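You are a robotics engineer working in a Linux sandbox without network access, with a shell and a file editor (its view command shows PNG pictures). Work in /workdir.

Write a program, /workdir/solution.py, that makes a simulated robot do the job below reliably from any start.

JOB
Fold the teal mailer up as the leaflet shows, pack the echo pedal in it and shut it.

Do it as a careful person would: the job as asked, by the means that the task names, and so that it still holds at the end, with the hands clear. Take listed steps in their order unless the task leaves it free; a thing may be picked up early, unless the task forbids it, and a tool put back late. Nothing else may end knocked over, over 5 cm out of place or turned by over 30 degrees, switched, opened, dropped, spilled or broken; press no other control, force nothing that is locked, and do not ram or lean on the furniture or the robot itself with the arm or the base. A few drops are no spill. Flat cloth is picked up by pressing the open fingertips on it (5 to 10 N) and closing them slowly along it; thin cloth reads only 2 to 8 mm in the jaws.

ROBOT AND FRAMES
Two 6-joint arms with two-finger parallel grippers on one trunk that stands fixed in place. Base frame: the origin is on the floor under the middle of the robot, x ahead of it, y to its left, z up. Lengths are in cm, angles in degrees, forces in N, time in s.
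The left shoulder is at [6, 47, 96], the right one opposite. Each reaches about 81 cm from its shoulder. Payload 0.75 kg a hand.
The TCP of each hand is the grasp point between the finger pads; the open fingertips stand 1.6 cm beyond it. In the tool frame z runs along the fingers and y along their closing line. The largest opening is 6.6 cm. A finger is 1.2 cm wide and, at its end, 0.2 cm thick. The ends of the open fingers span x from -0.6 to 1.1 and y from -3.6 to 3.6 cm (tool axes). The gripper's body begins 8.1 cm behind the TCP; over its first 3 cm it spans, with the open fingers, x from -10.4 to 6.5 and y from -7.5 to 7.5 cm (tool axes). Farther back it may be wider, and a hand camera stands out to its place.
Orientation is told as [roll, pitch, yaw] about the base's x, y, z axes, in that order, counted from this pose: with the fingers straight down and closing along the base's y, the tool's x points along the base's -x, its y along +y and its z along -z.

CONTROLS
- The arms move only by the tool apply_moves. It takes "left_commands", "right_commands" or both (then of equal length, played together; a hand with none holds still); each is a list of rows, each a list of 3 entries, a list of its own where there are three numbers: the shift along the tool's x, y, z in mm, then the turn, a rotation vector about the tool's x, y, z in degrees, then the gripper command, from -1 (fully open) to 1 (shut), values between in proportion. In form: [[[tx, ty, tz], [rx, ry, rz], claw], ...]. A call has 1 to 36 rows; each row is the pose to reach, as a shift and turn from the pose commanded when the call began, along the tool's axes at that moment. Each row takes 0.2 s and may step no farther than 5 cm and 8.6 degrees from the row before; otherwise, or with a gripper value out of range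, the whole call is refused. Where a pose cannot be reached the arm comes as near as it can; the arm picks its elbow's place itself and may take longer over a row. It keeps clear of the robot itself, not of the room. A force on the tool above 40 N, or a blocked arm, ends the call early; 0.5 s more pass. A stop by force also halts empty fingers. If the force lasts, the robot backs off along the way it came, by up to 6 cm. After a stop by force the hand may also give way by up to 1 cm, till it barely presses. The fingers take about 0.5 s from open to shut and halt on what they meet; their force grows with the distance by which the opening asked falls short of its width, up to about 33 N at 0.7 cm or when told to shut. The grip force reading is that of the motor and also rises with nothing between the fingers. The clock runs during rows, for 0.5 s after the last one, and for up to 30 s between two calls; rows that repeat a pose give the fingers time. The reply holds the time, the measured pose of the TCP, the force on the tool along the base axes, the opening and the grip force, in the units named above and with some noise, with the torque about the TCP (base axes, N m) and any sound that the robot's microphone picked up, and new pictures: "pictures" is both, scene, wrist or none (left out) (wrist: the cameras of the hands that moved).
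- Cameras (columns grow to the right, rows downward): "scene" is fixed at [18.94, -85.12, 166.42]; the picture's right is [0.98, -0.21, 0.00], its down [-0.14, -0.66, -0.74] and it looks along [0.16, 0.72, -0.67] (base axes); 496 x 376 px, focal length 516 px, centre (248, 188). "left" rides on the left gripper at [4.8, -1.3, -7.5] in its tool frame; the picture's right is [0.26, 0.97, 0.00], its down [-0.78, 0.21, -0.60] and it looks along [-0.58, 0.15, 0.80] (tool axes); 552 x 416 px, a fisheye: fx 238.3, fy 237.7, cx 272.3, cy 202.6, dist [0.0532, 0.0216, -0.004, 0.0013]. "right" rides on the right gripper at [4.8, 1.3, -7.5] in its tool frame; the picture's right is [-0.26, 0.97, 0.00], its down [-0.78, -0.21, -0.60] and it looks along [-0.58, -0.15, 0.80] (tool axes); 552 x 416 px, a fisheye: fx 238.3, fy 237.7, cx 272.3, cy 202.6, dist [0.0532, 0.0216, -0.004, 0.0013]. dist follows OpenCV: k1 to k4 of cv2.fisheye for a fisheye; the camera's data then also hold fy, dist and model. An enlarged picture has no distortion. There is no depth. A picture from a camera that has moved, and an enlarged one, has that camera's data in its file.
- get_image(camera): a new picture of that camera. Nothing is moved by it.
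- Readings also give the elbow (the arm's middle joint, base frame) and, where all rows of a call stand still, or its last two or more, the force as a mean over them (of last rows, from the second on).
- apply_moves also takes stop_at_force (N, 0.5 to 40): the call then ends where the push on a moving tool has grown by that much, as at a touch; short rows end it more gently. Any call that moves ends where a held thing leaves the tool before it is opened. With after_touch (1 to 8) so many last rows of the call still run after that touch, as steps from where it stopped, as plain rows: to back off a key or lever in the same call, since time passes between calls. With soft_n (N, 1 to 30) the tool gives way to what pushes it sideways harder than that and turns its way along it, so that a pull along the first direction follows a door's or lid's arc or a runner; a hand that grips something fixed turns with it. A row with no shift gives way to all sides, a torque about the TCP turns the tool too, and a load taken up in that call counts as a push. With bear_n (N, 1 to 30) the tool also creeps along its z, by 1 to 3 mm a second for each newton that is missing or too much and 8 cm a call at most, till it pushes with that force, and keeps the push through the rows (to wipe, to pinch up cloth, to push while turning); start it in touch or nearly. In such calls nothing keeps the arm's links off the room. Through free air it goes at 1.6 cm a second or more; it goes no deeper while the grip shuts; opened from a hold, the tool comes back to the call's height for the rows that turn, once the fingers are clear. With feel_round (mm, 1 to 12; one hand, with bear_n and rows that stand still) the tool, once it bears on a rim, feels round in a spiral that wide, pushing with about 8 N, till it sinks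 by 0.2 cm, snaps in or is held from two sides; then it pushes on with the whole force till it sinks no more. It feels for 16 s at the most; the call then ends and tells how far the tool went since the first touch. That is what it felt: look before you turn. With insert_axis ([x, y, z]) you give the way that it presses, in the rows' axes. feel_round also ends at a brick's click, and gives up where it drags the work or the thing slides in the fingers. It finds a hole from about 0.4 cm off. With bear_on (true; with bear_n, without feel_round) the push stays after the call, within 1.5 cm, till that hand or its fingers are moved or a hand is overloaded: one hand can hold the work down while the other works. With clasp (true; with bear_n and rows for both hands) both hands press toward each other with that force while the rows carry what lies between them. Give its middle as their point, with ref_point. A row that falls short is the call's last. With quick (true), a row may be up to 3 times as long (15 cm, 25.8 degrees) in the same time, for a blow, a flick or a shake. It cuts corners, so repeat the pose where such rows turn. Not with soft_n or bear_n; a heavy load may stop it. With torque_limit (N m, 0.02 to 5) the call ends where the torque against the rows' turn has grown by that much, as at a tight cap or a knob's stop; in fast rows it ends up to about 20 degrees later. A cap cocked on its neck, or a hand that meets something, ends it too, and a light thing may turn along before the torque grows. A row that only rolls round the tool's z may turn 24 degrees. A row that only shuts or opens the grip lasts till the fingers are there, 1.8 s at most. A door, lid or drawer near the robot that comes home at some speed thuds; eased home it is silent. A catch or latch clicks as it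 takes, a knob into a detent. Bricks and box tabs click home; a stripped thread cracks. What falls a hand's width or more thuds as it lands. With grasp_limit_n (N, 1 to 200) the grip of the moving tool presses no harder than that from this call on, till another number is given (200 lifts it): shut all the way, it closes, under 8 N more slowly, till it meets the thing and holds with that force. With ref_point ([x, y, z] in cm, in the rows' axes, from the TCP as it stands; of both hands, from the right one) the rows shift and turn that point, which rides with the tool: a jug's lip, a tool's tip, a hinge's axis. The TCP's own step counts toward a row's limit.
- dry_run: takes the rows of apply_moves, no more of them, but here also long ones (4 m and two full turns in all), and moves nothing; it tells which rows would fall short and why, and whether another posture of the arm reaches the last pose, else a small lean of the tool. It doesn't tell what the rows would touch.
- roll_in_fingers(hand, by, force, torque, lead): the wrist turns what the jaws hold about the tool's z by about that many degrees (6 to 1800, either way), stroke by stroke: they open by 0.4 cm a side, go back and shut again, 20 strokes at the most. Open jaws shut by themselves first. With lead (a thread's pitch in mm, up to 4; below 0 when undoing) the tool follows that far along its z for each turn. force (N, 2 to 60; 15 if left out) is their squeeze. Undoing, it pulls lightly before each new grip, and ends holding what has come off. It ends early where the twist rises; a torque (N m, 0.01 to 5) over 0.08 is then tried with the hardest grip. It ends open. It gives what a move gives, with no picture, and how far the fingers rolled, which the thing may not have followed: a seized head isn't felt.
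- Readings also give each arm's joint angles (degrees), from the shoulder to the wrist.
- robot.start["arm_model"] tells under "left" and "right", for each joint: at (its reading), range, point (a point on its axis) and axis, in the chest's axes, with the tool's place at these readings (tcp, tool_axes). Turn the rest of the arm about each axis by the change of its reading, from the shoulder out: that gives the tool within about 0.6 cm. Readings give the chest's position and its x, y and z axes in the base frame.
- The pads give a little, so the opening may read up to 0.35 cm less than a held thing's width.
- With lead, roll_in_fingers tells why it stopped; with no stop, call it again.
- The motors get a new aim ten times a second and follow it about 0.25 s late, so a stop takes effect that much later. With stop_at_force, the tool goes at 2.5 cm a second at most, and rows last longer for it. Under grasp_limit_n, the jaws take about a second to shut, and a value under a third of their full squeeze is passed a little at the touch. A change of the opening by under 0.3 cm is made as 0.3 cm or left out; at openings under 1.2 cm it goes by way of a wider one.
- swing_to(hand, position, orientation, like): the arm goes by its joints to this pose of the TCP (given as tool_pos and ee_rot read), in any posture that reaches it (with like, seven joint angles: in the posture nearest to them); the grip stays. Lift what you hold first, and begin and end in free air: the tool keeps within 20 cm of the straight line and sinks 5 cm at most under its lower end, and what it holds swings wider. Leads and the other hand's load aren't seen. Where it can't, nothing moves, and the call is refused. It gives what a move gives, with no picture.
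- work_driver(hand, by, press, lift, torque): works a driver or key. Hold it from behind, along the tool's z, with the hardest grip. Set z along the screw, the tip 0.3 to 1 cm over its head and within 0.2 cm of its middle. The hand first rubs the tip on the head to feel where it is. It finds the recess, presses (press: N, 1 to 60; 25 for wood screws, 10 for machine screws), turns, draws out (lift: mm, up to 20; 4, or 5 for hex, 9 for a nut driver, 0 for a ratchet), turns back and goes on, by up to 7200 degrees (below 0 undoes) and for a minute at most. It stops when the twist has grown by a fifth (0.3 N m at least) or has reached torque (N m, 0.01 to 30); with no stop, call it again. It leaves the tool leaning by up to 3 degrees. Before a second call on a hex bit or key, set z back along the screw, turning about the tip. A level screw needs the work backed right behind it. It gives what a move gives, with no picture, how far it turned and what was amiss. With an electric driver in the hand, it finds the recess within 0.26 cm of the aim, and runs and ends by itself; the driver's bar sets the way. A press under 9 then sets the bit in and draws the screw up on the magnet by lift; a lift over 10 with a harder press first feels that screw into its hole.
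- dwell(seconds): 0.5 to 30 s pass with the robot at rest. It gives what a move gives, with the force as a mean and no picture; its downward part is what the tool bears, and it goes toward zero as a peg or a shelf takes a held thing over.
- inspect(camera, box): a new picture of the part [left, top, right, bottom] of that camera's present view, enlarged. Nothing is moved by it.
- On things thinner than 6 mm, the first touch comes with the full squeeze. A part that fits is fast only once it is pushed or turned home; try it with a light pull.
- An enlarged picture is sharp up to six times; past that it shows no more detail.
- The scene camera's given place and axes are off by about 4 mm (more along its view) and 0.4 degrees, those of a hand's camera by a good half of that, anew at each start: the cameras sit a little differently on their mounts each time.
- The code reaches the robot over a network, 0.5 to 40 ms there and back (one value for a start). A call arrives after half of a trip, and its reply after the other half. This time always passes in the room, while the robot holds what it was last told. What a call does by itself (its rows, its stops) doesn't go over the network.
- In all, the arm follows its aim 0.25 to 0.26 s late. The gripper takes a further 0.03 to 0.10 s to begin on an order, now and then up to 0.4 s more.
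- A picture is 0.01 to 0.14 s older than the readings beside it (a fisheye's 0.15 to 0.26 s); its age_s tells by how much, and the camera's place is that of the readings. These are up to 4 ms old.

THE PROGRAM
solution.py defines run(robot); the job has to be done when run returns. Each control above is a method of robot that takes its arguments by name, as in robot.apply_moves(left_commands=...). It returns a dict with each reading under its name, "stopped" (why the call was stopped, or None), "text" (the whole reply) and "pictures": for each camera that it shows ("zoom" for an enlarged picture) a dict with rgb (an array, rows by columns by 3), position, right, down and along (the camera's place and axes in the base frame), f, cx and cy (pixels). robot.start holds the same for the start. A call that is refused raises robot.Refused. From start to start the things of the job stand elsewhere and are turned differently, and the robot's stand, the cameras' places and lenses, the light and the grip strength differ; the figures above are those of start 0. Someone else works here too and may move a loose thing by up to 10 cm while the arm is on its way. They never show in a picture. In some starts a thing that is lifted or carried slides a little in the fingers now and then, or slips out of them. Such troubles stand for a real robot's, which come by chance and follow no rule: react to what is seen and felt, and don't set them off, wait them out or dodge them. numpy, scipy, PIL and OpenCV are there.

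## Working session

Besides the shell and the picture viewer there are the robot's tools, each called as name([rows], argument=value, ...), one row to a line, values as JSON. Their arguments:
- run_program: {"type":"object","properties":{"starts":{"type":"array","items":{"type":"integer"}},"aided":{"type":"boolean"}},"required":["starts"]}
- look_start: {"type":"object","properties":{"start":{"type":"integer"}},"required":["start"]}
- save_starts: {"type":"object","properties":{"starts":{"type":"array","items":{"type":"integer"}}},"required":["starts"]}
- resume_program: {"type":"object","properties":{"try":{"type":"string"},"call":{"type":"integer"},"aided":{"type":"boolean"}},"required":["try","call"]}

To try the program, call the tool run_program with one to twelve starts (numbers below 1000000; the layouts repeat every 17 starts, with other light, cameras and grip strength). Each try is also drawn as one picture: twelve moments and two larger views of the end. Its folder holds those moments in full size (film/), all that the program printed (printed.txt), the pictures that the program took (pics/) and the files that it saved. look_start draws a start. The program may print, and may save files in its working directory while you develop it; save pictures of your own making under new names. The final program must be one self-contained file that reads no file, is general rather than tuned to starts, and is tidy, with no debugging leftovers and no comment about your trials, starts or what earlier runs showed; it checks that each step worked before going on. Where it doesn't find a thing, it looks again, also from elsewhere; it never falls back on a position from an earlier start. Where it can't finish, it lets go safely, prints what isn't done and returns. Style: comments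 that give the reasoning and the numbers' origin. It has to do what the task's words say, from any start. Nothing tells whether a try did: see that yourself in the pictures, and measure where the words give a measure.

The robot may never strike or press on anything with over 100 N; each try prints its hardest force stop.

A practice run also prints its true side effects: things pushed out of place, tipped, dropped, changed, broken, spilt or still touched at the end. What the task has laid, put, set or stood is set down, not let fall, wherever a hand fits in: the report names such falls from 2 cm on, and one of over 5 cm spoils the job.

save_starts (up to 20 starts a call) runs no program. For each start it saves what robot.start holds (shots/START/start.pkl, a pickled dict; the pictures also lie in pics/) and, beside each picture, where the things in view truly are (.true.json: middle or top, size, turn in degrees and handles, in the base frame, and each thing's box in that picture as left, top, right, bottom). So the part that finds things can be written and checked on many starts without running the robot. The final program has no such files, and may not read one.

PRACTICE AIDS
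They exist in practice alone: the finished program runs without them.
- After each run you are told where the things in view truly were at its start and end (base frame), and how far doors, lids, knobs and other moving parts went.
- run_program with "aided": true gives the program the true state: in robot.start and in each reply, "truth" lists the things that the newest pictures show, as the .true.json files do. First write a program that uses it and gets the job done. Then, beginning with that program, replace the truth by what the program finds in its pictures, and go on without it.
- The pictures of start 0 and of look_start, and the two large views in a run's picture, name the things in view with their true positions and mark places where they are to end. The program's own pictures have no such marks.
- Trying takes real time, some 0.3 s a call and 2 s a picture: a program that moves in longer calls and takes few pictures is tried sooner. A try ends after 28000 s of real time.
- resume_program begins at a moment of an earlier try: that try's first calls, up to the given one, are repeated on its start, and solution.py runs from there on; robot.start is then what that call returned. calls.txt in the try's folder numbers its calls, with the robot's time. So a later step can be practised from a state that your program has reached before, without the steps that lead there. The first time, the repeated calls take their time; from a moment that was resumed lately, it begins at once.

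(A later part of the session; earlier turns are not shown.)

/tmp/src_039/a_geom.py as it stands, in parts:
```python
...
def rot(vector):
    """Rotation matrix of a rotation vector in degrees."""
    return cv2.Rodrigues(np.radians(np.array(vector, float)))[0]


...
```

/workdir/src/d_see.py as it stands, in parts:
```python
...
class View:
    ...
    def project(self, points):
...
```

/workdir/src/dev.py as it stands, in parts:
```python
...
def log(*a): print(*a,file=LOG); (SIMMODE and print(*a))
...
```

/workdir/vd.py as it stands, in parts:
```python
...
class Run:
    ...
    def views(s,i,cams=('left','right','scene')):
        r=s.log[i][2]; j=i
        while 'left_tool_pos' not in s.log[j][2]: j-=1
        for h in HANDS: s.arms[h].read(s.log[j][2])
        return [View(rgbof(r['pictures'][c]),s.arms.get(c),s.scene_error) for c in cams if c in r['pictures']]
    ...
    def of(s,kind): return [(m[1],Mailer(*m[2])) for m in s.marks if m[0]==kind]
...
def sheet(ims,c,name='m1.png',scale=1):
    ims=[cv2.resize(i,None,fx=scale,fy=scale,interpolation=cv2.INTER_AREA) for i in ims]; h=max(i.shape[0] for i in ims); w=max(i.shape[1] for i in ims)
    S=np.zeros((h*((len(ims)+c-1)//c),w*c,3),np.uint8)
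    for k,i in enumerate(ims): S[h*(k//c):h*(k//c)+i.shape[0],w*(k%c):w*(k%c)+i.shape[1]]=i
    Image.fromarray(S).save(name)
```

```bash
cd /workdir && cat src/d_sef.py src/f_plan.py src/dev.py e.py build.py
```

```text
MISMATCH = np.array([[0, 1.5, 1], [0.4, 0, 0.1], [1, 0.3, 0]])
UNEVEN = 0.3


class Comparison:
    """How badly a guess at the mailer explains the pictures' pixels.

    Teal has to lie within its outline and the bright table outside, and each face has to show one shade.
    Dark pixels (arms, floor) and yellow ones (the pedal) tell nothing.
    """

    def __init__(self, views, step):
        parts = []
        for number, view in enumerate(views):
            card = view.card.astype(np.float32)
            gap = step
            picked = np.zeros(card.shape, bool)
            picked[::gap, ::gap] = cv2.blur(card, (61, 61))[::gap, ::gap] > 0.02
            border = abs(cv2.blur(card, (5, 5)) - 0.5) < 0.45
            picked[::gap // 2, ::gap // 2] |= border[::gap // 2, ::gap // 2]
            pedal = cv2.dilate(cv2.morphologyEx(view.yellow.astype(np.uint8), cv2.MORPH_CLOSE, np.ones((21, 21))), np.ones((7, 7)))
            rows, columns = np.nonzero(picked & (view.card | view.bare | view.line) & (pedal == 0))
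            kind = np.where(view.card, 0, np.where(view.line, 1, 2))[rows, columns]
            parts.append((np.full(len(rows), number), view.rays(np.column_stack([columns, rows])), kind,
                          np.log(view.rgb[rows, columns, 1:] + 8)))
        self.view, rays, self.kind, self.shade = (np.concatenate(part) for part in zip(*parts))
        self.rays, self.eyes = rays.T.astype(np.float32), np.array([view.place for view in views])
        self.known = {}

    def meet(self, k, turn, shift):
        """How far along each ray it meets panel k (or infinity), and whether at a cut edge."""
        key = k, turn.tobytes(), shift.tobytes()
            if len(self.known) > 300:
                self.known.clear()
            eye = ((self.eyes - shift) @ turn).T.astype(np.float32)[:, self.view]
            ray = turn.T.astype(np.float32) @ self.rays
            faces = (np.float32([[0], [CARD]]) - eye[2]) / (ray[2] + 1e-9)
            near, far = faces.min(0), faces.max(0)
            outline = PANELS[NAMES[k]].outline.astype(np.float32)
            size, middle = np.ptp(outline, axis=0)[:, None], (outline.min(0) + outline.max(0))[:, None] / 2
            closest = ((middle - eye[:2]) * ray[:2] / size ** 2).sum(0) / (((ray[:2] / size) ** 2).sum(0) + 1e-9)
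            depths = np.array([near, np.clip(closest, near, far), far])
            depths[(panel_at(*eye[:2, None] + depths * ray[:2, None]) != k) | (depths < 0)] = np.inf
            self.known[key] = depths.min(0), depths[0] == np.inf

    def __call__(self, mailer):
        frames = mailer.frames()
        depths, edges = map(np.array, zip(*(self.meet(k, *frames[name]) for k, name in enumerate(NAMES))))
        first, each = depths.argmin(0), np.arange(len(self.kind))
        drawn = np.where(depths[first, each] == np.inf, 2, edges[first, each])
        both = (drawn == 0) & (self.kind == 0)
        face, shade = first[both] + len(NAMES) * self.view[both], self.shade[both]
        mean = np.column_stack([np.bincount(face, channel) for channel in shade.T]) / (np.bincount(face)[:, None] + 1e-9)
        uneven = np.minimum(abs(shade - mean[face]).sum(1), 0.7).sum()
        return (MISMATCH[drawn, self.kind].sum() + UNEVEN * uneven) / max((self.kind == 0).sum(), 1)


def slide(compare, mailer, steps):
    """Walk the mailer's place and heading downhill, by ever smaller steps (cm; a turn moves its corners as far)."""
    best = compare(mailer)
    for step in steps:
        moved = True
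        while moved:
            moved = False
            for way in np.vstack([np.eye(3), -np.eye(3)]) * step:
                guess = Mailer(mailer.place + (*way[:2], 0), mailer.heading + 4 * way[2], mailer.angles)
                cost = compare(guess)
                if cost < best:
                    mailer, best, moved = guess, cost, True
    return mailer


def bend(compare, mailer, expected, options):
    """The best of these sets of crease angles. What the pictures hardly tell stays as it was expected."""
    def cost(guess):
        return compare(guess) + 0.003 * sum(min(abs(guess.angles[n] - expected.angles[n]) / 20, 1) for n in CREASES)
    best = min([mailer] + [mailer.folded(angles) for angles in options], key=cost)
    return best if max(abs(best.angles[n] - mailer.angles[n]) for n in CREASES) > 11 else mailer


def latched(mailer, hand):
    outer, top, inner = (mailer.angles[f"{hand} {part}"] for part in ("outer", "top", "inner"))
    return outer > 80 and top + inner > 160


def shapes(mailer, name):
    """The angles at which a crease may rest; a side wall's three creases are tried together."""
    hand, _, part = name.partition(" ")
    if part == "outer":
        return [{name: a, hand + " top": b / 2, hand + " inner": b / 2} for a in range(0, 91, 15) for b in range(0, 181, 30)]
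    if part in ("top", "inner") or "ear" in part and latched(mailer, hand):
        return []
    most = {"lid": 182 - mailer.angles["back"], "front": 92, "back": 92, "flap": 100}.get(name, 120)
    return [{name: a} for a in np.arange(most, -5, -7.5)]


def estimate(views, expected, before):
    compare = Comparison(views, STEP)
    mailer = min((slide(compare, expected.folded(m.angles), (2, 1, 0.5)) for m in (expected, before)), key=compare)
    for _ in range(3):
        mailer, found, sought = fit(views, mailer, freedom(mailer), (10, 6, 4, 3))
        last = mailer
        for name in CREASES:
            mailer = bend(compare, mailer, expected, shapes(mailer, name))
        if mailer is last:
            break
        mailer = slide(compare, mailer, (0.5,))
    mailer.cost, mailer.found, mailer.sought = compare(mailer), found, sought
    return mailer


def freedom(mailer):
    def spread(name):
        hand, _, part = name.partition(" ")
        if part and part != "wing" and latched(mailer, hand):
            return 0.5
        return 2.0 if abs(mailer.angles[name]) < 3 else 6.0
    return np.array([1.0, 1.0, 0.0, 4.0] + [spread(name) for name in CREASES])


STEP = 6


# ----------------------------------------------------------------------------- the job

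# Where the mailer has to lie for each step (x, y, heading).
FOR_BACK_WALL, FOR_FRONT_WALL, FOR_FRONT_EARS, FOR_THE_REST = (31.5, 5, 0), (42, 5, -16), (42, 7, -3), (35, 2, -1)


class Job(Moves):
    def look(self):
        self.travel({hand: self.pose(hand, (-5, SIDE[hand] * 13, 19), lean(hand, 33, -3, -10), MAX_OPEN) for hand in HANDS},
                    rest=2, pictures="both")
        self.estimate()

    def latched(self, hand):
        outer, top, inner = (self.mailer.angles[f"{hand} {part}"] for part in ("outer", "top", "inner"))
        return outer > 80 and top + inner > 165

    def next_step(self):
        """The first thing that is still to do: its name, where the mailer has to lie for it, and how it is done."""
        angles = self.mailer.angles
        for wall, spot in (("back", FOR_BACK_WALL), ("front", FOR_FRONT_WALL)):
            if angles[wall] < 55:
                return f"raise the {wall} wall", spot, lambda: self.raise_wall(wall)
        for (wall, spot), hand in itertools.product((("front", FOR_FRONT_EARS), ("back", FOR_THE_REST)), HANDS):
            if angles[f"{hand} {wall} ear"] < 75 and not self.latched(hand):
                return f"fold the {hand} {wall} ear", spot, lambda: self.fold_ear(hand, wall)
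        for hand in HANDS:
            if not self.latched(hand):
                return f"roll the {hand} side wall", FOR_THE_REST, lambda: self.fold_side(hand)
        if not self.packed():
            return "pack the pedal", FOR_THE_REST, self.pack
        for hand in HANDS:
            if angles[hand + " wing"] < 82:
                return f"fold the {hand} wing", FOR_THE_REST, lambda: self.fold_wing(hand)
        if angles["flap"] < 40 and angles["lid"] < 25:
            return "fold the tuck flap", FOR_THE_REST, self.fold_flap
        if angles["back"] + angles["lid"] < 175:
            return "shut the lid", FOR_THE_REST, self.shut
        return None

    def get_clear(self):
        self.hands.play({hand: [(*arm.goal[:2], max(arm.width, 2.5), NO_PUSH)] for hand, arm in self.hands.arms.items()})
        self.hands.play({hand: self.release(hand, 8) for hand in HANDS}, speed=6)

    def work(self):
        self.calibrate()
        tries = collections.Counter()
        while step := self.next_step():
            name, spot, action = step
            if np.hypot(*(self.mailer.place[:2] - spot[:2])) > 2.2 or abs(self.mailer.heading - spot[2]) > 6:
                move = self.pull if self.latched("left") or self.latched("right") else self.drag
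                name, action = "move the mailer to " + name, lambda: move(spot[:2], spot[2])
            tries[name] += 1
            self.begin(name)
            if tries[name] > 3:
                raise GiveUp(name)
            try:
                action()
            except (Stopped, Moved) as why:
                self.log("interrupted", why)
                self.get_clear()
            self.look()

# ---- development harness
import pickle, os, time
X={}
np.set_printoptions(precision=2, suppress=True, linewidth=200)
TN={'front':'front wall','back':'back wall','lid':'lid','flap':'tuck flap'}
for _h in HANDS:
    for _a,_b in (('outer','outer wall'),('top','wall top'),('inner','inner wall'),('front ear','front ear'),('back ear','back ear'),('wing','lid wing')): TN[_h+' '+_a]=_h+' '+_b
def short(n): return n if ' ' not in n else n[0]+'.'+{'outer':'O','top':'W','inner':'I','front ear':'fe','back ear':'be','wing':'wg'}[n.split(' ',1)[1]]
def true_mailer(truth,prior=None):
    T={t['name']:t for t in truth}; ang=dict(prior.angles) if prior else dict.fromkeys(CREASES,0.); seen=[]
    for n,k in TN.items():
        if 'teal mailer '+k in T: ang[n]=T['teal mailer '+k]['now']; seen.append(n)
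    for par,kids in (('front',['left front ear','right front ear']),('back',['left back ear','right back ear']),('left outer',['left top']),('right outer',['right top']),('lid',['flap','left wing','right wing'])):
        ks=[k for k in kids if k in seen]
        if par in seen or not ks or 'teal mailer' not in T or (par=='lid' and 'back' not in seen): continue
        b=T['teal mailer']; pv=PANELS[ks[0]].pivot.copy()
        if b['tilt']>1: continue
        if 'ear' in ks[0]: pv[0]=8.73*(1 if par=='back' else -1)
        if 'wing' in ks[0]: pv[0]=16.99
        t=T['teal mailer '+TN[ks[0]]]; flat=lambda a: Mailer([*b['centre'][:2],74],b['yaw']+90,{**ang,par:a})
        cost=lambda a: np.sum((flat(a).point(ks[0],pv)-t['pivot'])**2)+(0 if 'outer' in par or ks[0]=='flap' else 100*np.sum((flat(a).frames()[ks[0]][0]@PANELS[ks[0]].axis-t['axis'])**2))
        a=min(range(-30,175,8),key=cost); ang[par]=min(np.arange(a-5,a+5.1,1.),key=cost); seen.append(par)
    m=Mailer([0,0,0],0,ang); A=[];B=[]
    for n in seen:
        if 'teal mailer '+TN[n] in T and all(a in seen for a in ancestors(n)[1:]):
            pv=PANELS[n].pivot.copy()
            if 'ear' in n: pv[0]=8.73*(1 if 'back' in n else -1)
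            if 'wing' in n: pv[0]=16.99
            A.append(m.point(n,pv)[:2]); B.append(T['teal mailer '+TN[n]]['pivot'][:2])
    if len(A)>=3:
        A=np.array(A)@[1,1j];B=np.array(B)@[1,1j]; z=((B-B.mean())*np.conj(A-A.mean())).sum(); z/=abs(z); c=B.mean()-z*A.mean()
        m=Mailer([c.real,c.imag,74],np.degrees(np.angle(z)),ang)
    elif 'teal mailer' in T: m=Mailer([*T['teal mailer']['centre'][:2],74],T['teal mailer']['yaw']+90,ang)
    elif prior: m=prior.folded(ang)
    m.seen=seen; m.tilt=T.get('teal mailer',{}).get('tilt'); return m
def mstr(m):
    seen=getattr(m,'seen',CREASES)
    return f"[{m.place[0]:.2f} {m.place[1]:.2f} h{m.heading:.1f}{' TILT%s'%m.tilt if getattr(m,'tilt',0) else ''}] "+' '.join(f"{short(n)}{a:.0f}{'' if n in seen else '?'}" for n,a in m.angles.items() if abs(a)>=.7)
LOG=open('notes.txt','w',buffering=1)
def log(*a): print(*a,file=LOG); (SIMMODE and print(*a))
SIMMODE=False
class Rec:
    def __init__(s,r,n0=0): s._r=r; s.start=r.start; s.Refused=r.Refused; s.n=n0; s.log=[('start',{},s._strip(r.start))]; s.stops=0
    def _strip(s,rep): return {k:(v if k!='pictures' else {c:{a:x for a,x in p.items() if a!='rgb'} for c,p in v.items()}) for k,v in rep.items()}
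    def __getattr__(s,n):
        f=getattr(s._r,n)
        def g(**k):
            rep=f(**k); s.n+=1; s.log.append((n,k,s._strip(rep)))
            if rep.get('stopped'): log('  STOP',s.n,rep['stopped'][:110]); s.stops+='left the tool' not in rep['stopped']
            if rep.get('heard'): log('  heard',s.n,rep['heard'])
            for l in rep.get('text','').split('\n'):
                if 'short' in l: log('  >>',s.n,l[:200])
            for t in rep.get('truth') or []:
                if t['name']=='echo pedal':
                    old=s.__dict__.get('pedal'); s.pedal=t
                    if old and np.linalg.norm(np.array(old['centre'])-t['centre'])>.5: log('  pedal',s.n,t['centre'],t['yaw'],t['tilt'])
            return rep
        return g
    def dump(s): pickle.dump(s.log,open('log.pkl','wb'))
CAL=[((30,18,22),(0,0,-20)),((34,16,14),(25,-8,30)),((32,14,14),(30,15,-50)),((38,16,14),(-5,10,-90)),((30,16,12),(-5,-25,-60)),((36,18,14),(40,-10,-10)),((34,18,18),(0,10,20))]
class Dev(Job):
    bias=np.zeros(3); dh=0.; tm=None; said=None; done=(); marks=()
    log=staticmethod(log)
    def truth(s,r=None):
        r=r or s.hands.reply
        if 'sim' in r: s.tm=r['sim']
        elif r.get('truth'): s.tm=true_mailer(r['truth'],s.tm)
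        return s.tm
    def snap(s,cam):
        if 'sim' in s.hands.reply: return s.truth()
        return s.truth(s.robot.get_image(camera=cam))
    def note(s,t,cam):
        m=s.snap(cam); H=s.hands; p=s.said=s.said or Mailer([0,0,0],0); out=[]
        if np.hypot(*(m.place-p.place)[:2])>.25 or abs(m.heading-p.heading)>1: out.append(f"[{m.place[0]:.1f} {m.place[1]:.1f} h{m.heading:.0f}]"); p.place,p.heading=m.place,m.heading
        if getattr(m,'tilt',0): out.append(f'TILT{m.tilt}')
        for n,a in m.angles.items():
            if abs(a-p.angles[n])>=1.5: out.append(f"{short(n)}{a:.0f}"); p.angles[n]=a
        for h in HANDS:
            O,W,I=[m.angles[h+' '+k] for k in ('outer','top','inner')]; d=lambda a:np.array([cos(a),sin(a)])
            if O+W+I>245 and h==cam and t in('shut','slid','pressed') and m.angles['lid']<30: out.append(f"tab{np.array([9.83,.15])+5.51*d(O)+.68*d(O+W)+5.58*d(O+W+I)}")
            e=s.mailer.local(H[h].pose()[0])-s.mailer.local(H[h].goal[0])
            if abs(e).max()>.55: out.append(f"{h[0]}{e.round(1)}F{s.F(h)}".replace('  ',' '))
        log('   ',s.robot.n,t,*out,f'w{H[cam].width:.2f}')
    def mark(s,kind,*a): s.marks+=((kind,len(s.robot.log)-1,(s.mailer.place,s.mailer.heading,s.mailer.angles),*a),)
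    def estimate(s):
        s.mark('look'); s.tm=s.tm.folded({n:a for n,a in s.mailer.angles.items() if 'ear' not in n}) if s.tm else None
        m=s.truth(); s.mailer=Mailer(m.place+s.bias,m.heading+s.dh,m.angles); log(s.robot.n,'look',mstr(m)); s.said=Mailer(m.place,m.heading,m.angles); s.save()
    def confirm(s):
        if 'sim' not in s.hands.reply: s.hands.take(s.robot.apply_moves(left_commands=[[[0,0,0],[0,0,0],float(1-2*s.hands['left'].command[2]/MAX_OPEN)]],right_commands=[[[0,0,0],[0,0,0],float(1-2*s.hands['right'].command[2]/MAX_OPEN)]],pictures='both'))
        s.mark('confirm'); m=s.truth()
        if np.linalg.norm(m.place+s.bias-s.mailer.place)>1: log('MAILER MOVED',s.robot.n,mstr(m)); raise Moved()
    def begin(s,name): s.done+=(name,); log('==',name,f"t{s.hands.reply['t']:.0f}"); assert s.robot.stops<3 and len(s.done)<X.get('steps',30)
    def true_pedal(s):
        r=s.hands.reply
        if 'sim' in r: p,R=r['sim_pedal']; return np.array([*p[:2],74.]),np.degrees(np.arctan2(R[1,0],R[0,0]))+90
        t=s.robot.pedal; return np.array([*t['centre'][:2],74.])+s.bias,t['yaw']
    def packed(s): return (abs(s.mailer.local(s.true_pedal()[0])[:2])<(5,7)).all()
    def find_pedal(s,h):
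        s.travel({h:(np.array([46,-25,90.]),lean(h,10,-22),MAX_OPEN,NO_PUSH)},rest=2,pictures='both'); s.mark('pedal'); return s.true_pedal()
    def see_pedal(s,h): s.snap(h); s.mark('pedal'); return s.true_pedal()
    def calibrate(s):
        H=s.hands; se=np.zeros(6); views=[]
        if s.mailer: return
        for h in HANDS: H.swing(h,np.array([30,SIDE[h]*22,98.]),lean(h,0,0,-20))
        if 'sim' in H.reply: s.mailer=s.truth(); return
        for k,(p,a) in enumerate(CAL):
            H.play({h:[(np.array([p[0],SIDE[h]*p[1],74+p[2]]),lean(h,*a),6.6,NO_PUSH)] for h in HANDS},pictures='both' if k==0 else 'wrist',rest=2)
            for h in HANDS: views.append(View(H.reply['pictures'][h],H[h]))
            if k==0: views.append(View(H.reply['pictures']['scene'],None,se))
            log('  cal',mstr(s.truth()))if k in(0,6) else s.truth()
        m=find_blank(views[:3],74.)
        m,a,b=fit(views,m,np.r_[2,2,.001,5,np.zeros(16)],(40,30,20,12,8,5,4,4),True); a,b=a.sum(),b.sum()
        t=s.tm; s.bias=m.place-t.place; s.dh=m.heading-t.heading; s.mailer=m; s.scene_error=se
        log('cal',a,b,s.bias,s.dh)
        if np.linalg.norm(s.bias)>1: s.bias=np.zeros(3); s.dh=0; s.mailer=t
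        for h in HANDS: H[h].goal=H[h].pose()+(6.6,)
        s.save()
    def save(s):
        if 'sim' in s.hands.reply: return
        pickle.dump(({k:v for k,v in s.__dict__.items() if k not in('hands','mailer','tm','said','robot')},{h:a.__dict__ for h,a in s.hands.arms.items()},[(m.place,m.heading,m.angles) for m in (s.mailer,s.tm)],s.robot.__dict__.get('pedal')),open(f'ck{s.robot.n}.pkl','wb'))
    def load(s,name,n):
        d,arms,ms,s.robot.pedal=pickle.load(open(f'/workdir/runs/{name}/ck{n}.pkl','rb')); s.__dict__.update(d); s.done=s.marks=()
        for h in HANDS: s.hands[h].__dict__.update(arms[h])
        s.mailer,s.tm=[Mailer(*m) for m in ms]; s.robot.n=n
    def F(s,h): return (s.hands[h].force@s.mailer.axes).round().astype(int)
def run(robot):
    global SIMMODE
    SIMMODE='sim' in robot.start
    if 'arm_model' not in robot.start: robot.start.update({k:v for k,v in pickle.load(open('/workdir/shots/7/start.pkl','rb')).items() if k=='arm_model'})
    robot=Rec(robot); J=Dev(robot)
    try: steps(J); print('DONE',len(J.done))
    except Exception as e:
        import traceback; log(traceback.format_exc()); print('FAIL',repr(e)[:80],len(J.done),J.done[-1:])
    finally: robot.dump(); pickle.dump(J.marks,open('marks.pkl','wb'))
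SIM=dict(place=(35.9,0),heading=-27,mu_card=.7,mu_finger=1.5,pedal=(59.6,-21.4,9))
def steps(J):
    J.work()
import glob,sys
s=''.join(open(f).read() for f in sorted(glob.glob('/workdir/src/[a-z]_*.py')))
if 'final' not in sys.argv: s+=open('/workdir/src/dev.py').read()+open('/workdir/e.py').read()
open('/workdir/solution.py','w').write(s); compile(s,'solution.py','exec')
```

```bash
cd /workdir && sed -n 1,230p src/e_job.py
```

```text
# ----------------------------------------------------------------------------- moves

NO_PUSH = np.zeros(3)
TOWARD_LID = {"back": 1, "front": -1}


def lean(hand, out=0.0, back=0.0, roll=0.0):
    """Tool axes in the mailer's frame: rolled about the fingers, then leaned outward and toward the lid."""
    s = SIDE[hand]
    direction = np.array([np.tan(np.radians(back)), s * np.tan(np.radians(out)), 1.0])
    axis = np.cross(UP, direction)
    return rot(unit(axis) * np.degrees(np.arctan(np.linalg.norm(axis)))) @ rot((0, 0, s * roll)) @ DOWN


def drawn_back(pose, distance):
    return (pose[0] - distance * pose[1][:, 2], *pose[1:3], NO_PUSH)


class Moves:
    """What the hands do to the mailer. Points are (u, v, height) in its frame, in cm."""

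    def __init__(self, robot):
        self.robot, self.hands = robot, Hands(robot)
        self.mailer = None

    def pose(self, hand, point, axes, opening=0.0, finger=0, push=NO_PUSH):
        """A path's entry, from the mailer's frame. finger: the outer (1) or inner (-1) fingertip goes to the point."""
        axes = self.mailer.axes @ axes
        tip = self.mailer.world(point) - finger * SIDE[hand] * opening / 2 * axes[:, 1]
        return tip, axes, opening, self.mailer.axes @ push

    def on(self, name, angle, flat):
        """Where a point of the flat panel is, in the mailer's frame, once its crease is at that angle."""
        return self.mailer.local(self.mailer.folded({name: angle}).point(name, flat))

    def fingertip(self, hand, finger=0):
        tip, axes = self.hands[hand].pose()
        return self.mailer.local(tip + finger * SIDE[hand] * self.hands[hand].width / 2 * axes[:, 1])

    def go(self, hand, path, **options):
        self.hands.play({hand: path}, **options)

    def wait(self, seconds):
        self.hands.take(self.robot.dwell(seconds=seconds))

    def travel(self, goals, **options):
        """Through free air: the fingertips go straight, and the wrist turns as its joints would, within their ranges."""
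        paths = {}
        for hand, (tip, axes, opening, _) in goals.items():
            arm = self.hands[hand]
            if not arm.sure:
                self.hands.swing(hand, *arm.goal[:2])
            a, b = arm.solve(*arm.goal[:2])[0], arm.solve(tip, axes)[0]
            paths[hand] = [(arm.goal[0] + f * (tip - arm.goal[0]), arm.chain(a + f * (b - a))[1],
                            arm.goal[2] + f * (opening - arm.goal[2]), NO_PUSH) for f in np.linspace(0, 1, 5)[1:]]
        self.hands.play(paths, speed=20, turn_speed=40, **options)

    def park(self, *hands):
        self.travel({hand: self.pose(hand, (0, SIDE[hand] * 24, 16), lean(hand, 35, 0, -20), MAX_OPEN) for hand in hands})

    def back_off(self, hand, distance=5.0):
        return drawn_back(self.hands[hand].goal, distance)

    def release(self, hand, distance=5.0):
        """Straight up first: a fingertip that leaves sideways takes the card along."""
        tip, axes, opening = self.hands[hand].goal
        return [(tip, axes, opening, NO_PUSH), (tip + UP, axes, opening, NO_PUSH), drawn_back((tip + UP, axes, opening), distance)]

    def holds_card(self, hand):
        return self.hands[hand].width > 0.08

    # --- sliding and holding

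    def drag(self, place, heading):
        """Slide the mailer over the table under the fingertips of both hands."""
        start = self.mailer
        end = Mailer([*place, start.place[2]], heading, start.angles)

        def pressing(hand, mailer, height, u, v, back):
            axes = rot((0, 0, mailer.heading / 2)) @ lean(hand, 28, back)
            return mailer.world((u, SIDE[hand] * v, height)), axes, 0.0, NO_PUSH

        def ease(hand, way):
            poses = [pressing(hand, mailer, height, *way)[:2] for mailer in (start, end) for height in (0, 9)]
            return min(0.8, *(min(self.hands[hand].spare(*pose), (pose[0][0] - 24) / 4) for pose in poses))
        ways = [(8.6, 12.0, 10)] * (start.angles["back"] < 15) + [(0.0, 13.5, back) for back in (0, 10, -10, -20)]
        way = {hand: max(ways, key=lambda way: ease(hand, way)) for hand in HANDS}

        def both(mailer, height):
            return {hand: pressing(hand, mailer, height, *way[hand]) for hand in HANDS}
        self.travel(both(start, 9.0))
        self.confirm()
        self.hands.play({hand: [pose] for hand, pose in both(start, 1.5).items()})
        last = both(start, CARD)
        self.hands.play({hand: [(*pose[:3], -4 * UP)] for hand, pose in last.items()}, speed=4, rest=0)
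        paths = {hand: [] for hand in HANDS}
        for f in np.linspace(0, 1, 7)[1:]:
            self.mailer = Mailer(start.place + f * (end.place - start.place), start.heading + f * (heading - start.heading),
                                 start.angles)
            now = both(self.mailer, CARD)
            for hand in HANDS:
                paths[hand].append((*now[hand][:3], 4 * unit(now[hand][0] - last[hand][0]) - 4 * UP))
            last = now
        self.hands.play(paths, speed=5)
        self.hands.play({hand: self.release(hand, 6) for hand in HANDS})
        self.park(*HANDS)

    def pull(self, place, heading):
        """Slide the box by its front wall, with both hands."""
        def both(*steps):
            return {hand: [self.on_front(hand, *step, lift=1.0, v=5.8) for step in steps] for hand in HANDS}
        self.travel({hand: path[0] for hand, path in both((4.0, 5.0)).items()})
        self.confirm()
        self.hands.play(both((4.0,), (), ()), speed=8)
        self.mailer = Mailer([*place, self.mailer.place[2]], heading, self.mailer.angles)
        self.hands.play(both(()), speed=5, turn_speed=15)
        self.hands.play(both((3.0,), (3.0, 5.0)))

    def hold(self, hand, point, axes, force=14.0):
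        """Pin the card to the table with the outer fingertip."""
        def at(height, push=0.0):
            return self.pose(hand, (*point, height), axes, 1.2, 1, -push * UP)
        self.travel({hand: drawn_back(at(1.3), 6)})
        self.confirm()
        self.go(hand, [at(1.3)])
        self.go(hand, [at(CARD), at(CARD, force)], speed=4, rest=0)

    def on_front(self, hand, opening=0.0, out=0.0, lift=0.0, press=0.0, v=4.5):
        """The hand's pose as it holds the front wall by its faces."""
        axes = lean(hand, 25, 0, -90)
        point = np.array([-5.9 + 0.1 * lift, SIDE[hand] * v, 2.4 + lift]) - out * axes[:, 2]
        return self.pose(hand, point, axes, opening, push=-press * UP)

    # --- front and back wall

    def prise(self, hand, name, edge, axes, bite=1.1, to=50.0):
        """Lift a flat panel by its cut edge: a fingertip pushes on the edge and friction takes it up the arc."""
        edge, inward = np.array([*edge, 0.0]), np.cross(PANELS[name].axis, UP)

        def at(point):
            return self.pose(hand, point, axes, MAX_OPEN, 1)
        self.travel({hand: at(edge - 1.2 * inward + 5 * UP)})
        self.go(hand, [at(edge - 1.2 * inward + 1.2 * UP)])
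        self.go(hand, [at(edge - 1.2 * inward - 0.5 * UP)], speed=3)
        low = (self.fingertip(hand, 1)[2] - 0.2) * UP
        self.log("table", hand, low[2] + 0.2)
        self.go(hand, [at(edge - 1.0 * inward + low), at(edge + 0.8 * inward + low)], speed=3)
        self.go(hand, [at(self.on(name, a, edge + bite * inward) + low) for a in np.linspace(0, to, 7)[1:]], speed=4)
        self.note("up", hand)
        self.go(hand, [at(self.on(name, to, edge - 1.5 * inward)), at(edge - 2.0 * inward + 3 * UP)], speed=8)

    def on_ear(self, hand, wall, angles, opening=0.0, slant=37.0):
        """The hand's pose as it holds an ear by its faces, with the wall and the ear at these angles."""
        name, s, t = f"{hand} {wall} ear", SIDE[hand], TOWARD_LID[wall]
        turn, shift = self.mailer.folded({wall: angles[0], name: angles[1]}).frames()[name]
        z, x = np.array([-t * sin(slant), -s * cos(slant), 0]), np.array([t * cos(slant), -s * sin(slant), 0])
        return shift + turn @ (t * 9.0, s * 12.4, CARD / 2), turn @ np.column_stack([x, np.cross(z, x), z]), opening, NO_PUSH

    def raise_wall(self, wall, hand="left", to=150.0):
        other, s, t = OTHER[hand], SIDE[hand], TOWARD_LID[wall]
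        ear = f"{hand} {wall} ear"
        self.park(hand)
        self.hold(other, (t * 8.3, -s * 4.5), lean(other, 20, 8))
        axes = self.on_ear(hand, wall, (0, 45))[1]
        upper = axes[:, 1] * np.sign(axes[2, 1])

        def under(v, z, opening=MAX_OPEN):
            return self.mailer.world((t * (9.0 + 0.3 * (v - 12)), s * v, z)) + opening / 2 * upper, axes, opening, NO_PUSH
        if self.mailer.angles[ear] < 15:
            self.prise(hand, ear, (t * 8.3, s * 15.0), lean(hand, 28))
            self.go(hand, [self.back_off(hand, 4)])
        self.travel({hand: under(16.5, 5)})
        self.go(hand, [under(16, 0.7)], speed=8)
        self.go(hand, [under(14, 0.7), under(12.2, 1.2), under(11.6, 2.1, 4.0)]
                + [self.on_ear(hand, wall, (0, 45), opening) for opening in (1, 0, 0)], speed=5)
        self.note("clamped", hand)
        self.go(other, self.release(other, 8))
        self.park(other)
        end = (0, 45)
        if self.holds_card(hand):
            def at(a):
                return self.on_ear(hand, wall, (a, np.interp(a, (0, 30, 90, 150), (45, 32, 0, -24))))
            self.go(hand, [at(a) for a in np.linspace(10, to, 11)], speed=6)
            self.wait(6)
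            self.note("folded", hand)
            self.go(hand, [at(a) for a in (135, 120, 105, 90)], speed=6)
            self.mailer, end = self.mailer.folded({wall: 84}), (90, 0)
        self.go(hand, [self.on_ear(hand, wall, end, 3.0), drawn_back(self.on_ear(hand, wall, end, 3.0), 8)])
        self.park(hand)

    # --- ears

    def fold_ear(self, hand, wall, to=154.0):
        name, s, other = f"{hand} {wall} ear", SIDE[hand], OTHER[hand]

        def at(a):
            if wall == "back":
                axes, point = lean(hand, 56, -np.interp(a, (60, 150), (0, 28))), (8.4, s * 13.6, -0.5)
            else:
                axes, point = lean(hand, 15, -10, 90), (-8.6, s * 13.5, -1.1)
            return self.pose(hand, self.on(name, a, point), axes)
        start = self.mailer.angles[name] - 18
        self.park(hand)
        self.hold(other, (0.0, -s * 13.5), lean(other, 30))
        self.travel({hand: drawn_back(at(start), 7)})
        self.go(hand, [at(start)], speed=8)
        self.go(hand, [at(a) for a in np.linspace(start, to, 13)[1:]], speed=5)
        self.wait(4)
        self.note(name, hand)
        self.go(hand, [at(a) for a in np.linspace(to, 70, 6)[1:]], speed=6)
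        self.go(hand, [self.back_off(hand, 9)])
        self.mailer = self.mailer.folded({name: 88})
        self.park(hand)
        self.go(other, self.release(other, 8))

    # --- side walls

    def raise_side(self, hand):
        other, s, u = OTHER[hand], SIDE[hand], -3.0
        up, down = self.on_front(other, lift=3.0), self.on_front(other)

        def low(v, z):
            return self.pose(hand, (u, s * v, z), lean(hand, 45), MAX_OPEN, 1)

        def behind(a):
            point = self.on(hand + " outer", a, (u, s * 19.0, -0.1))
            return self.pose(hand, point, lean(hand, np.interp(a, (20, 75), (45, 30))), MAX_OPEN, 1)
        self.travel({hand: low(24.5, 8)})
```

```bash
cd /workdir && sed -n 230,441p src/e_job.py; cat vd.py t15.py
```

```text
        self.travel({hand: low(24.5, 8)})
        self.hands.play({hand: [low(23.5, 0.8), low(20.0, 0.8)], other: [up, up]}, speed=8)
        self.note("under", hand)
        self.hands.play({hand: [behind(12), behind(20)], other: [down, self.on_front(other, press=10)]}, speed=4)
        self.go(hand, [behind(a) for a in np.linspace(30, 84, 6)], speed=6)
        self.wait(2)
        self.note("raised", hand)
        self.go(hand, [behind(60), behind(40), low(22, 9)], speed=8)

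    def straighten(self, hand):
        def at(u, v):
            return self.pose(hand, (u, SIDE[hand] * v, 12.5), lean(hand, 60))
        self.travel({hand: at(3, 21)})
        self.go(hand, [at(15, 19), at(15, 10)], speed=12)
        self.go(hand, [at(5, 10)], speed=6)
        self.note("back", hand)
        self.go(hand, [at(9, 10), at(9, 19)], speed=8)

    def roll_side(self, hand):
        s, u = SIDE[hand], -2.2

        def at(v, z, out, opening):
            return self.pose(hand, (u, s * v, z), lean(hand, out, np.interp(out, (8, 30), (-13, 0))), opening, 1)

        def astride(z, opening, out=0.0, press=0.0):
            return self.pose(hand, (u, s * 9.5, z), lean(hand, out, -13), opening, push=-press * UP)
        self.travel({hand: at(23, 10, 45, 2)})
        self.note("ready", hand)
        self.go(hand, [at(22, 2, 55, 2)], speed=12)
        # (outer fingertip's v and height, lean, opening)
        steps = [(17, 1.7, 55, 2), (14.0, 2.0, 55, 3.2), (12.3, 3.4, 55, 4.5), (10.5, 4.2, 55, 5.3), (10.2, 4.3, 45, 5.3),
                 (10.1, 4.3, 30, 5.0), (10.1, 4.3, 15, 4.7), (10.1, 4.2, 3, 4.5)]
        self.go(hand, [at(*step) for step in steps], speed=5)
        self.note("over", hand)
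        self.go(hand, [at(10.1, 3.0, 2, 3.9), at(10.1, 2.3, 1, 3.4), at(10.1, 0.8, 0, 3.2)], speed=4)
        self.go(hand, [at(10.1, 0.8, -3, 2.4), astride(1.2, 1.6, -4), astride(1.8, 0.7, -4), astride(2.0, 0.7, -4)], speed=3)
        self.note("shut", hand)
        self.go(hand, [astride(1.6, 0.7), astride(1.2, 0.7, 0, 14)], speed=1.5, rest=3)
        self.note("slid", hand)
        self.go(hand, [astride(1.0, 1.3, 0, 3), astride(1.0, 2.5), astride(7.5, 2.5)])

    def seat_side(self, hand):
        def top(z, press=0.0):
            return self.pose(hand, (-1.5, SIDE[hand] * 9.25, z), lean(hand, 0, -15), push=-press * UP)
        self.travel({hand: top(8)})
        self.go(hand, [top(6.3), top(5.8, 12)], speed=4, rest=3)
        self.note("pressed", hand)
        self.go(hand, [top(6.0), top(10)])

    def fold_side(self, hand):
        other = OTHER[hand]
        self.park(hand)
        self.travel({other: self.on_front(other, 4.0, 7.0)})
        self.confirm()
        self.go(other, [self.on_front(other, 4.0), self.on_front(other), self.on_front(other)], speed=8)
        if self.mailer.angles[hand + " outer"] < 25:
            self.raise_side(hand)
        else:
            self.go(other, [self.on_front(other, press=10)], speed=4)
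        if self.mailer.angles["back"] < 81:
            self.straighten(hand)
        self.roll_side(hand)
        self.seat_side(hand)
        self.go(other, [self.on_front(other, 3.0), self.on_front(other, 3.0, 8.0)])
        self.mailer = self.mailer.folded({f"{hand} {part}": 90 for part in ("outer", "top", "inner")})

    # --- pedal

    def pedal_grasp(self, hand, place, heading):
        """The pedal's frame and the hand's lean in it that leave the arm most to spare, on the table and in the box."""
        arm, best = self.hands[hand], None
        for turn, roll, tilt, out in itertools.product((0, 180), (-90, 90), range(-15, 16, 5), (15, 22, 30, 38)):
            frame = rot((0, 0, heading + turn))
            axes = frame @ lean(hand, out, tilt, roll)
            spare = min(arm.spare(place + 1.3 * UP, axes), arm.spare(place + 7 * UP, axes),
                        arm.spare(self.mailer.world((-1, 0, 2)), self.mailer.axes @ lean(hand, out, -4, roll)))
            score = min(spare, 1.0) - 0.02 * abs(tilt) - 0.004 * out
            if best is None or score > best[0]:
                best = score, frame, out, tilt, roll
        self.log("grasp", best[0], best[2:])
        return best[1:]

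    def pack(self, hand="right"):
        self.park(*HANDS)
        place, heading = self.find_pedal(hand)
        frame, out, tilt, roll = self.pedal_grasp(hand, place, heading)

        def at(z, opening):
            return place + z * UP, frame @ lean(hand, out, tilt, roll), opening, NO_PUSH

        def in_box(u, v, z, opening=0.0, press=0.0):
            return self.pose(hand, (u, SIDE[hand] * v, z), lean(hand, out, -4, roll), opening, push=-press * UP)
        self.travel({hand: drawn_back(at(1.2, MAX_OPEN), 8)})
        again = self.see_pedal(hand)
        if np.linalg.norm(again[0] - place) > 1.0 or abs(wrap(again[1] - heading, 180)) > 10:
            self.log("PEDAL MOVED", place, heading, again)
            return self.park(hand)
        self.go(hand, [at(1.2, MAX_OPEN)], speed=8)
        self.go(hand, [at(1.2, 0)] * 2)
        self.log("width", self.hands[hand].width)
        if self.hands[hand].width < 2.5:
            self.go(hand, [at(1.2, MAX_OPEN), drawn_back(at(1.2, MAX_OPEN), 8)])
            return self.park(hand)
        self.go(hand, [at(3.5, 0)], speed=6, carrying=True)
        self.travel({hand: in_box(-2.5, 22, 3.5)}, carrying=True)
        self.note("carried", hand)
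        self.go(hand, [in_box(-2.5, 17, 9), in_box(-2.5, 2, 9), in_box(-0.6, 0, 7.5)], carrying=True)
        self.go(hand, [in_box(-0.6, 0, 2.5)], speed=8, carrying=True)
        self.go(hand, [in_box(-0.6, 0, 1.5, 0, 4)], speed=3)
        self.note("down", hand)
        self.go(hand, [in_box(-0.6, 0, 1.5, 5.0)] * 2 + [in_box(-0.6, 1.5, 7.5, 5.0), in_box(-4, 5, 12, 5.0)], speed=8)

    # --- wings, flap and lid

    def on_flap(self, hand, angle, opening=0.0):
        """The hand's pose as it holds the tuck flap by its faces, with the flap at that angle."""
        s, slant = SIDE[hand], 21 if hand == "left" else 40
        turn, shift = self.mailer.folded({"flap": angle}).frames()["flap"]
        z, x = np.array([-cos(slant), -s * sin(slant), 0]), np.array([-sin(slant), s * cos(slant), 0])
        return shift + turn @ (25.8, s * 3.0, CARD / 2), turn @ np.column_stack([x, np.cross(z, x), z]), opening, NO_PUSH

    def hold_flap(self, hand):
        angle = self.mailer.angles["flap"]
        self.travel({hand: drawn_back(self.on_flap(hand, angle, 5.0), 6)})
        self.confirm()
        self.go(hand, [self.on_flap(hand, angle, opening) for opening in (5.0, 0, 0)], speed=8)

    def let_flap_go(self, hand):
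        loose = self.on_flap(hand, self.mailer.angles["flap"], 3.0)
        self.go(hand, [self.on_flap(hand, self.mailer.angles["flap"]), loose, drawn_back(loose, 6)], speed=8)

    def fold_wing(self, hand, to=160.0):
        name, s = hand + " wing", SIDE[hand]

        def at(a):
            return self.pose(hand, self.on(name, a, (18.0, s * 12.4, -0.4)), lean(hand, 56, -np.interp(a, (60, 150), (0, 35))))
        start = self.mailer.angles[name] - 18
        self.hold_flap(OTHER[hand])
        self.park(hand)
        self.travel({hand: drawn_back(at(start), 7)})
        self.go(hand, [at(start)], speed=8)
        self.go(hand, [at(a) for a in np.linspace(start, to, 13)[1:]], speed=5)
        self.wait(4)
        self.note(name, hand)
        self.go(hand, [at(a) for a in np.linspace(to, 75, 6)[1:]], speed=6)
        self.go(hand, [self.back_off(hand, 7)])
        self.let_flap_go(OTHER[hand])
        self.mailer = self.mailer.folded({name: 89})

    def fold_flap(self, hand="left", to=102.0):
        self.park(OTHER[hand])
        self.hold_flap(hand)
        self.go(hand, [self.on_flap(hand, a) for a in np.linspace(self.mailer.angles["flap"], to, 9)], speed=6)
        self.wait(3)
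        self.note("flap", hand)
        self.go(hand, [self.on_flap(hand, a) for a in (90, 75)], speed=6)
        self.mailer = self.mailer.folded({"flap": 58})
        self.let_flap_go(hand)

    def on_corner(self, hand, lid, flap, down=3.5, slant=-5.0, push=NO_PUSH):
        """The hand's pose with one fingertip on the lid and the other that far down the flap, at these angles."""
        s = SIDE[hand]
        box = self.mailer.folded({"back": 90, "lid": lid, "flap": flap})
        a = box.point("lid", (np.interp(flap, (60, 110), (20.5, 19.0)), -s * 4.0, 0))
        b = box.point("flap", (22.9 + down, -s * 4.0, 0))
        y, outward = s * unit(a - b), np.cross(box.axes[:, 1], unit(b - a))
        z = -cos(slant) * outward - sin(slant) * s * box.axes[:, 1]
        tip = (a + b) / 2 + 0.5 * abs(sin(slant)) * outward
        return tip, np.column_stack([np.cross(y, z), y, z]), np.linalg.norm(b - a), box.axes @ push

    def on_back(self, hand, v=4.5, gap=0.0, height=0.0):
        """The hand's pose with both fingertips against the outside of the back wall."""
        s, out, slant = SIDE[hand], 50, 24
        y = np.array([0, cos(out), -s * sin(out)])
        z = -np.array([sin(slant), s * cos(slant) * sin(out), cos(slant) * cos(out)])
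        return self.pose(hand, (6.15 + gap, s * v, 3.0 + height), np.column_stack([np.cross(y, z), y, z]), 4.5)

    def shut(self, hand="left"):
        """One hand brings the lid down and tucks the flap in; the other one keeps the box from sliding back."""
        other = OTHER[hand]
        lid, flap = min(self.mailer.angles["lid"] + self.mailer.angles["back"] - 90, 50), self.mailer.angles["flap"]
        way_in = [self.on_back(other, 15, 2, 5), self.on_back(other, 8.5, 1.5, 1), self.on_back(other, gap=1)]

        def above(a, bend, height=0.0):
            # Only the fingertip on the flap touches: it pushes straight down, so the box stays where it is.
            tip, axes, opening, push = self.on_corner(hand, max(a, 45), bend, slant=np.interp(a, (0, 50), (30, -5)))
            now, later = (self.mailer.folded({"back": 90, "lid": b, "flap": bend}).point("flap", (26.4, 0, 0))
                          for b in (a, max(a, 45)))
            return tip + now - later + height * UP, axes, opening, push
        self.park(*HANDS)
        self.travel({other: way_in[0], hand: above(lid, flap, 3.0)})
        self.confirm()
        self.go(other, way_in[1:])
        self.go(other, [self.on_back(other)], speed=3)
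        shift = min(self.fingertip(other, 1)[0], self.fingertip(other, -1)[0]) - 6.4
        self.log("shift", shift)
        self.mailer = Mailer(self.mailer.world((shift, 0, 0)), self.mailer.heading, self.mailer.angles)
        self.go(hand, [above(lid, flap, 1.0)], speed=8)
        self.go(hand, [above(a, 72) for a in np.linspace(lid, 50, 7)], speed=4)
        self.note("lid", hand)
        tuck = np.array([3.0, 0, 0])
        self.go(hand, [self.on_corner(hand, 50, a, push=tuck) for a in np.linspace(80, 120, 5)], speed=4)
        self.note("tuck", hand)
        self.go(hand, [self.on_corner(hand, *a, push=tuck) for a in ((57, 120), (64, 120, 3.3), (70, 116, 2.7), (75, 112, 2.2))], speed=2)
        self.note("in", hand)
        self.go(hand, [self.on_corner(hand, *a, 2.2) for a in ((77, 90), (79, 70), (81, 45), (83, 20))], speed=3)
        self.go(hand, [self.on_corner(hand, 88, 0), self.on_corner(hand, 91, -10), self.on_corner(hand, 91, -10, push=-5 * UP)], speed=2)
        self.go(other, way_in[::-1])
        self.wait(2)
        self.note("shut", hand)
        self.go(hand, self.release(hand, 7), speed=6)
        self.mailer = self.mailer.folded({"back": 91, "lid": 90, "flap": 89})
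"""vision data set: pictures with calibrated views and truth from aided runs"""
import glob,pickle,sys,json,os,time,numpy as np
from PIL import Image
_cwd=os.getcwd(); os.chdir('/tmp')
exec(''.join(open(f).read() for f in sorted(glob.glob('/workdir/src/[a-z]_*.py')))+open('/workdir/src/dev.py').read())
os.chdir(_cwd)
def loadlog(run):
    if os.path.exists(run+'/log2.pkl'): return pickle.load(open(run+'/log2.pkl','rb'))
    log=pickle.load(open(run+'/log.pkl','rb')); files={}
    for f in sorted(glob.glob(run+'/pics/*.png'),key=lambda s:int(s.split('/')[-1].split('_')[0])): files.setdefault(f.split('_')[-1][:-4],[]).append(f)
    for n,a,rep in log:
        for c,p in (rep.get('pictures') or {}).items():
            fs=files.get(c,[])
            while fs:
                f=fs.pop(0); j=json.load(open(f[:-4]+'.json'))
                if np.allclose(j['position'],p['position'],atol=.011) and abs(j['cx']-p['cx'])<.2 and abs(j.get('age_s',0)-p.get('age_s',0))<1e-3: p['file']=f; break
    pickle.dump(log,open(run+'/log2.pkl','wb')); return log
def rgbof(p): return dict(p,rgb=np.array(Image.open(p['file']).convert('RGB')))
class Run:
    def __init__(s,d):
        s.d=d; s.log=loadlog(d); s.marks=pickle.load(open(d+'/marks.pkl','rb'))
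        s.cks={int(f.split('ck')[-1][:-4]):f for f in glob.glob(d+'/ck*.pkl')}
        s.J,arms,ms,_=pickle.load(open(s.cks[min(s.cks)],'rb'))
        s.arms={h:Arm(h,s.log[0][2]) for h in HANDS}
        for h in HANDS: s.arms[h].offset,s.arms[h].mount=arms[h]['offset'],arms[h]['mount']
        s.scene_error=s.J['scene_error']; s.bias=s.J['bias']; s.dh=s.J['dh']
        if os.path.exists(d+'/recal.pkl') and 't12' not in sys.argv[0]:
            c,s.scene_error,s.bias,s.dh=pickle.load(open(d+'/recal.pkl','rb'))
            for h in HANDS: s.arms[h].offset,s.arms[h].mount=c[h]
    def views(s,i,cams=('left','right','scene')):
        r=s.log[i][2]; j=i
        while 'left_tool_pos' not in s.log[j][2]: j-=1
        for h in HANDS: s.arms[h].read(s.log[j][2])
        return [View(rgbof(r['pictures'][c]),s.arms.get(c),s.scene_error) for c in cams if c in r['pictures']]
    def truth(s,i):
        prior=Mailer(*pickle.load(open(s.cks[max(k for k in s.cks if k<=i)],'rb'))[2][1])
        m=true_mailer(s.log[i][2]['truth'],prior); t=Mailer(m.place+s.bias,m.heading+s.dh,m.angles); t.seen=m.seen; t.tilt=m.tilt; return t
    def of(s,kind): return [(m[1],Mailer(*m[2])) for m in s.marks if m[0]==kind]
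def draw(v,m,col=(255,0,0),im=None,scale=1):
    im=cv2.resize((255*(v.rgb/255)**.7).astype(np.uint8),None,fx=scale,fy=scale,interpolation=cv2.INTER_CUBIC) if im is None else im
    o=Outline(v,m)
    for p in o.pixels[o.seen]: cv2.circle(im,tuple(np.round((p+.5)*scale-.5).astype(int).tolist()),1 if scale>1 else 0,col,-1)
    return im
def sheet(ims,c,name='m1.png',scale=1):
    ims=[cv2.resize(i,None,fx=scale,fy=scale,interpolation=cv2.INTER_AREA) for i in ims]; h=max(i.shape[0] for i in ims); w=max(i.shape[1] for i in ims)
    S=np.zeros((h*((len(ims)+c-1)//c),w*c,3),np.uint8)
    for k,i in enumerate(ims): S[h*(k//c):h*(k//c)+i.shape[0],w*(k%c):w*(k%c)+i.shape[1]]=i
    Image.fromarray(S).save(name)
from vd import *
ims=[];ks=[]
for st in (0,3,5,8,11,14):
    R=Run(f'runs/039_start{st}'); P=R.of('pedal'); i0,i1=P[0][0],P[1][0]
    t=[x for x in R.log[i0][2]['truth'] if x['name']=='echo pedal'][0]
    if st==0: print(t)
    j=R.of('look')[-2][0]; tb=[x for x in R.log[j][2]['truth'] if x['name']=='echo pedal'][0]
    for v,c in [(v,t['centre']) for v in R.views(i0,('right','scene'))+R.views(i1)]+[(v,tb['centre']) for v in R.views(j,('left','right'))]:
        p=v.project(np.array(c)+R.bias); w=45 if not v.arm else 75; x,y=np.clip(p-w,0,None).astype(int)
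        y_=(v.rgb[...,:2].min(-1)-v.rgb[...,2])/(v.bright+15)
        k=np.where(y_[...,None]>.5,(255,255,0),np.where(y_[...,None]>.35,(200,100,0),np.where(y_[...,None]>.25,(100,0,0),(0,0,0)))).astype(np.uint8)
        ims+=[cv2.resize(a[y:y+2*w,x:x+2*w],(160,160)) for a in (v.rgb.astype(np.uint8),k)]
sheet(ims,10,'m1.png')
```

```bash
cd /workdir && cat > t16.py <<'E'
from vd import *
ims=[]
for st in (0,5,14):
    R=Run(f'runs/039_start{st}'); P=R.of('pedal'); i0,i1=P[0][0],P[1][0]
    t=[x for x in R.log[i0][2]['truth'] if x['name']=='echo pedal'][0]
    if st==0: print(t); print([ (x['name'],x.get('centre'),x.get('size')) for x in R.log[0][2]['truth'] if 'mailer' not in x['name']])
    for v in R.views(i0,('right',))+R.views(i1):
        c=np.array(t['centre'])+R.bias; p=v.project(c); w=85; x,y=np.clip(p-w,0,None).astype(int)
        im=cv2.resize(v.rgb.astype(np.uint8)[y:y+2*w,x:x+2*w],None,fx=2.5,fy=2.5,interpolation=cv2.INTER_CUBIC)
        C=np.array([[a*1.95,b*4.7,z] for a in(-1,1) for b in(-1,1) for z in (0,3.0)])@rot((0,0,t['yaw']+R.dh)).T+[c[0],c[1],74]
        for q in v.project(C): cv2.circle(im,tuple(((q-[x,y]+.5)*2.5).astype(int).tolist()),2,(255,0,0),-1)
        ims.append(im)
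sheet(ims,3,'m1.png')
E
python t16.py
```

```text
{'name': 'echo pedal', 'centre': [58.2, -22.6, 76.1], 'size': [4.4, 9.4, 4.3], 'yaw': 115.0, 'tilt': 0, 'foot_top_z': [74.0, 78.3]}
[('echo pedal', [58.2, -22.6, 76.1], [4.4, 9.4, 4.3])]
```

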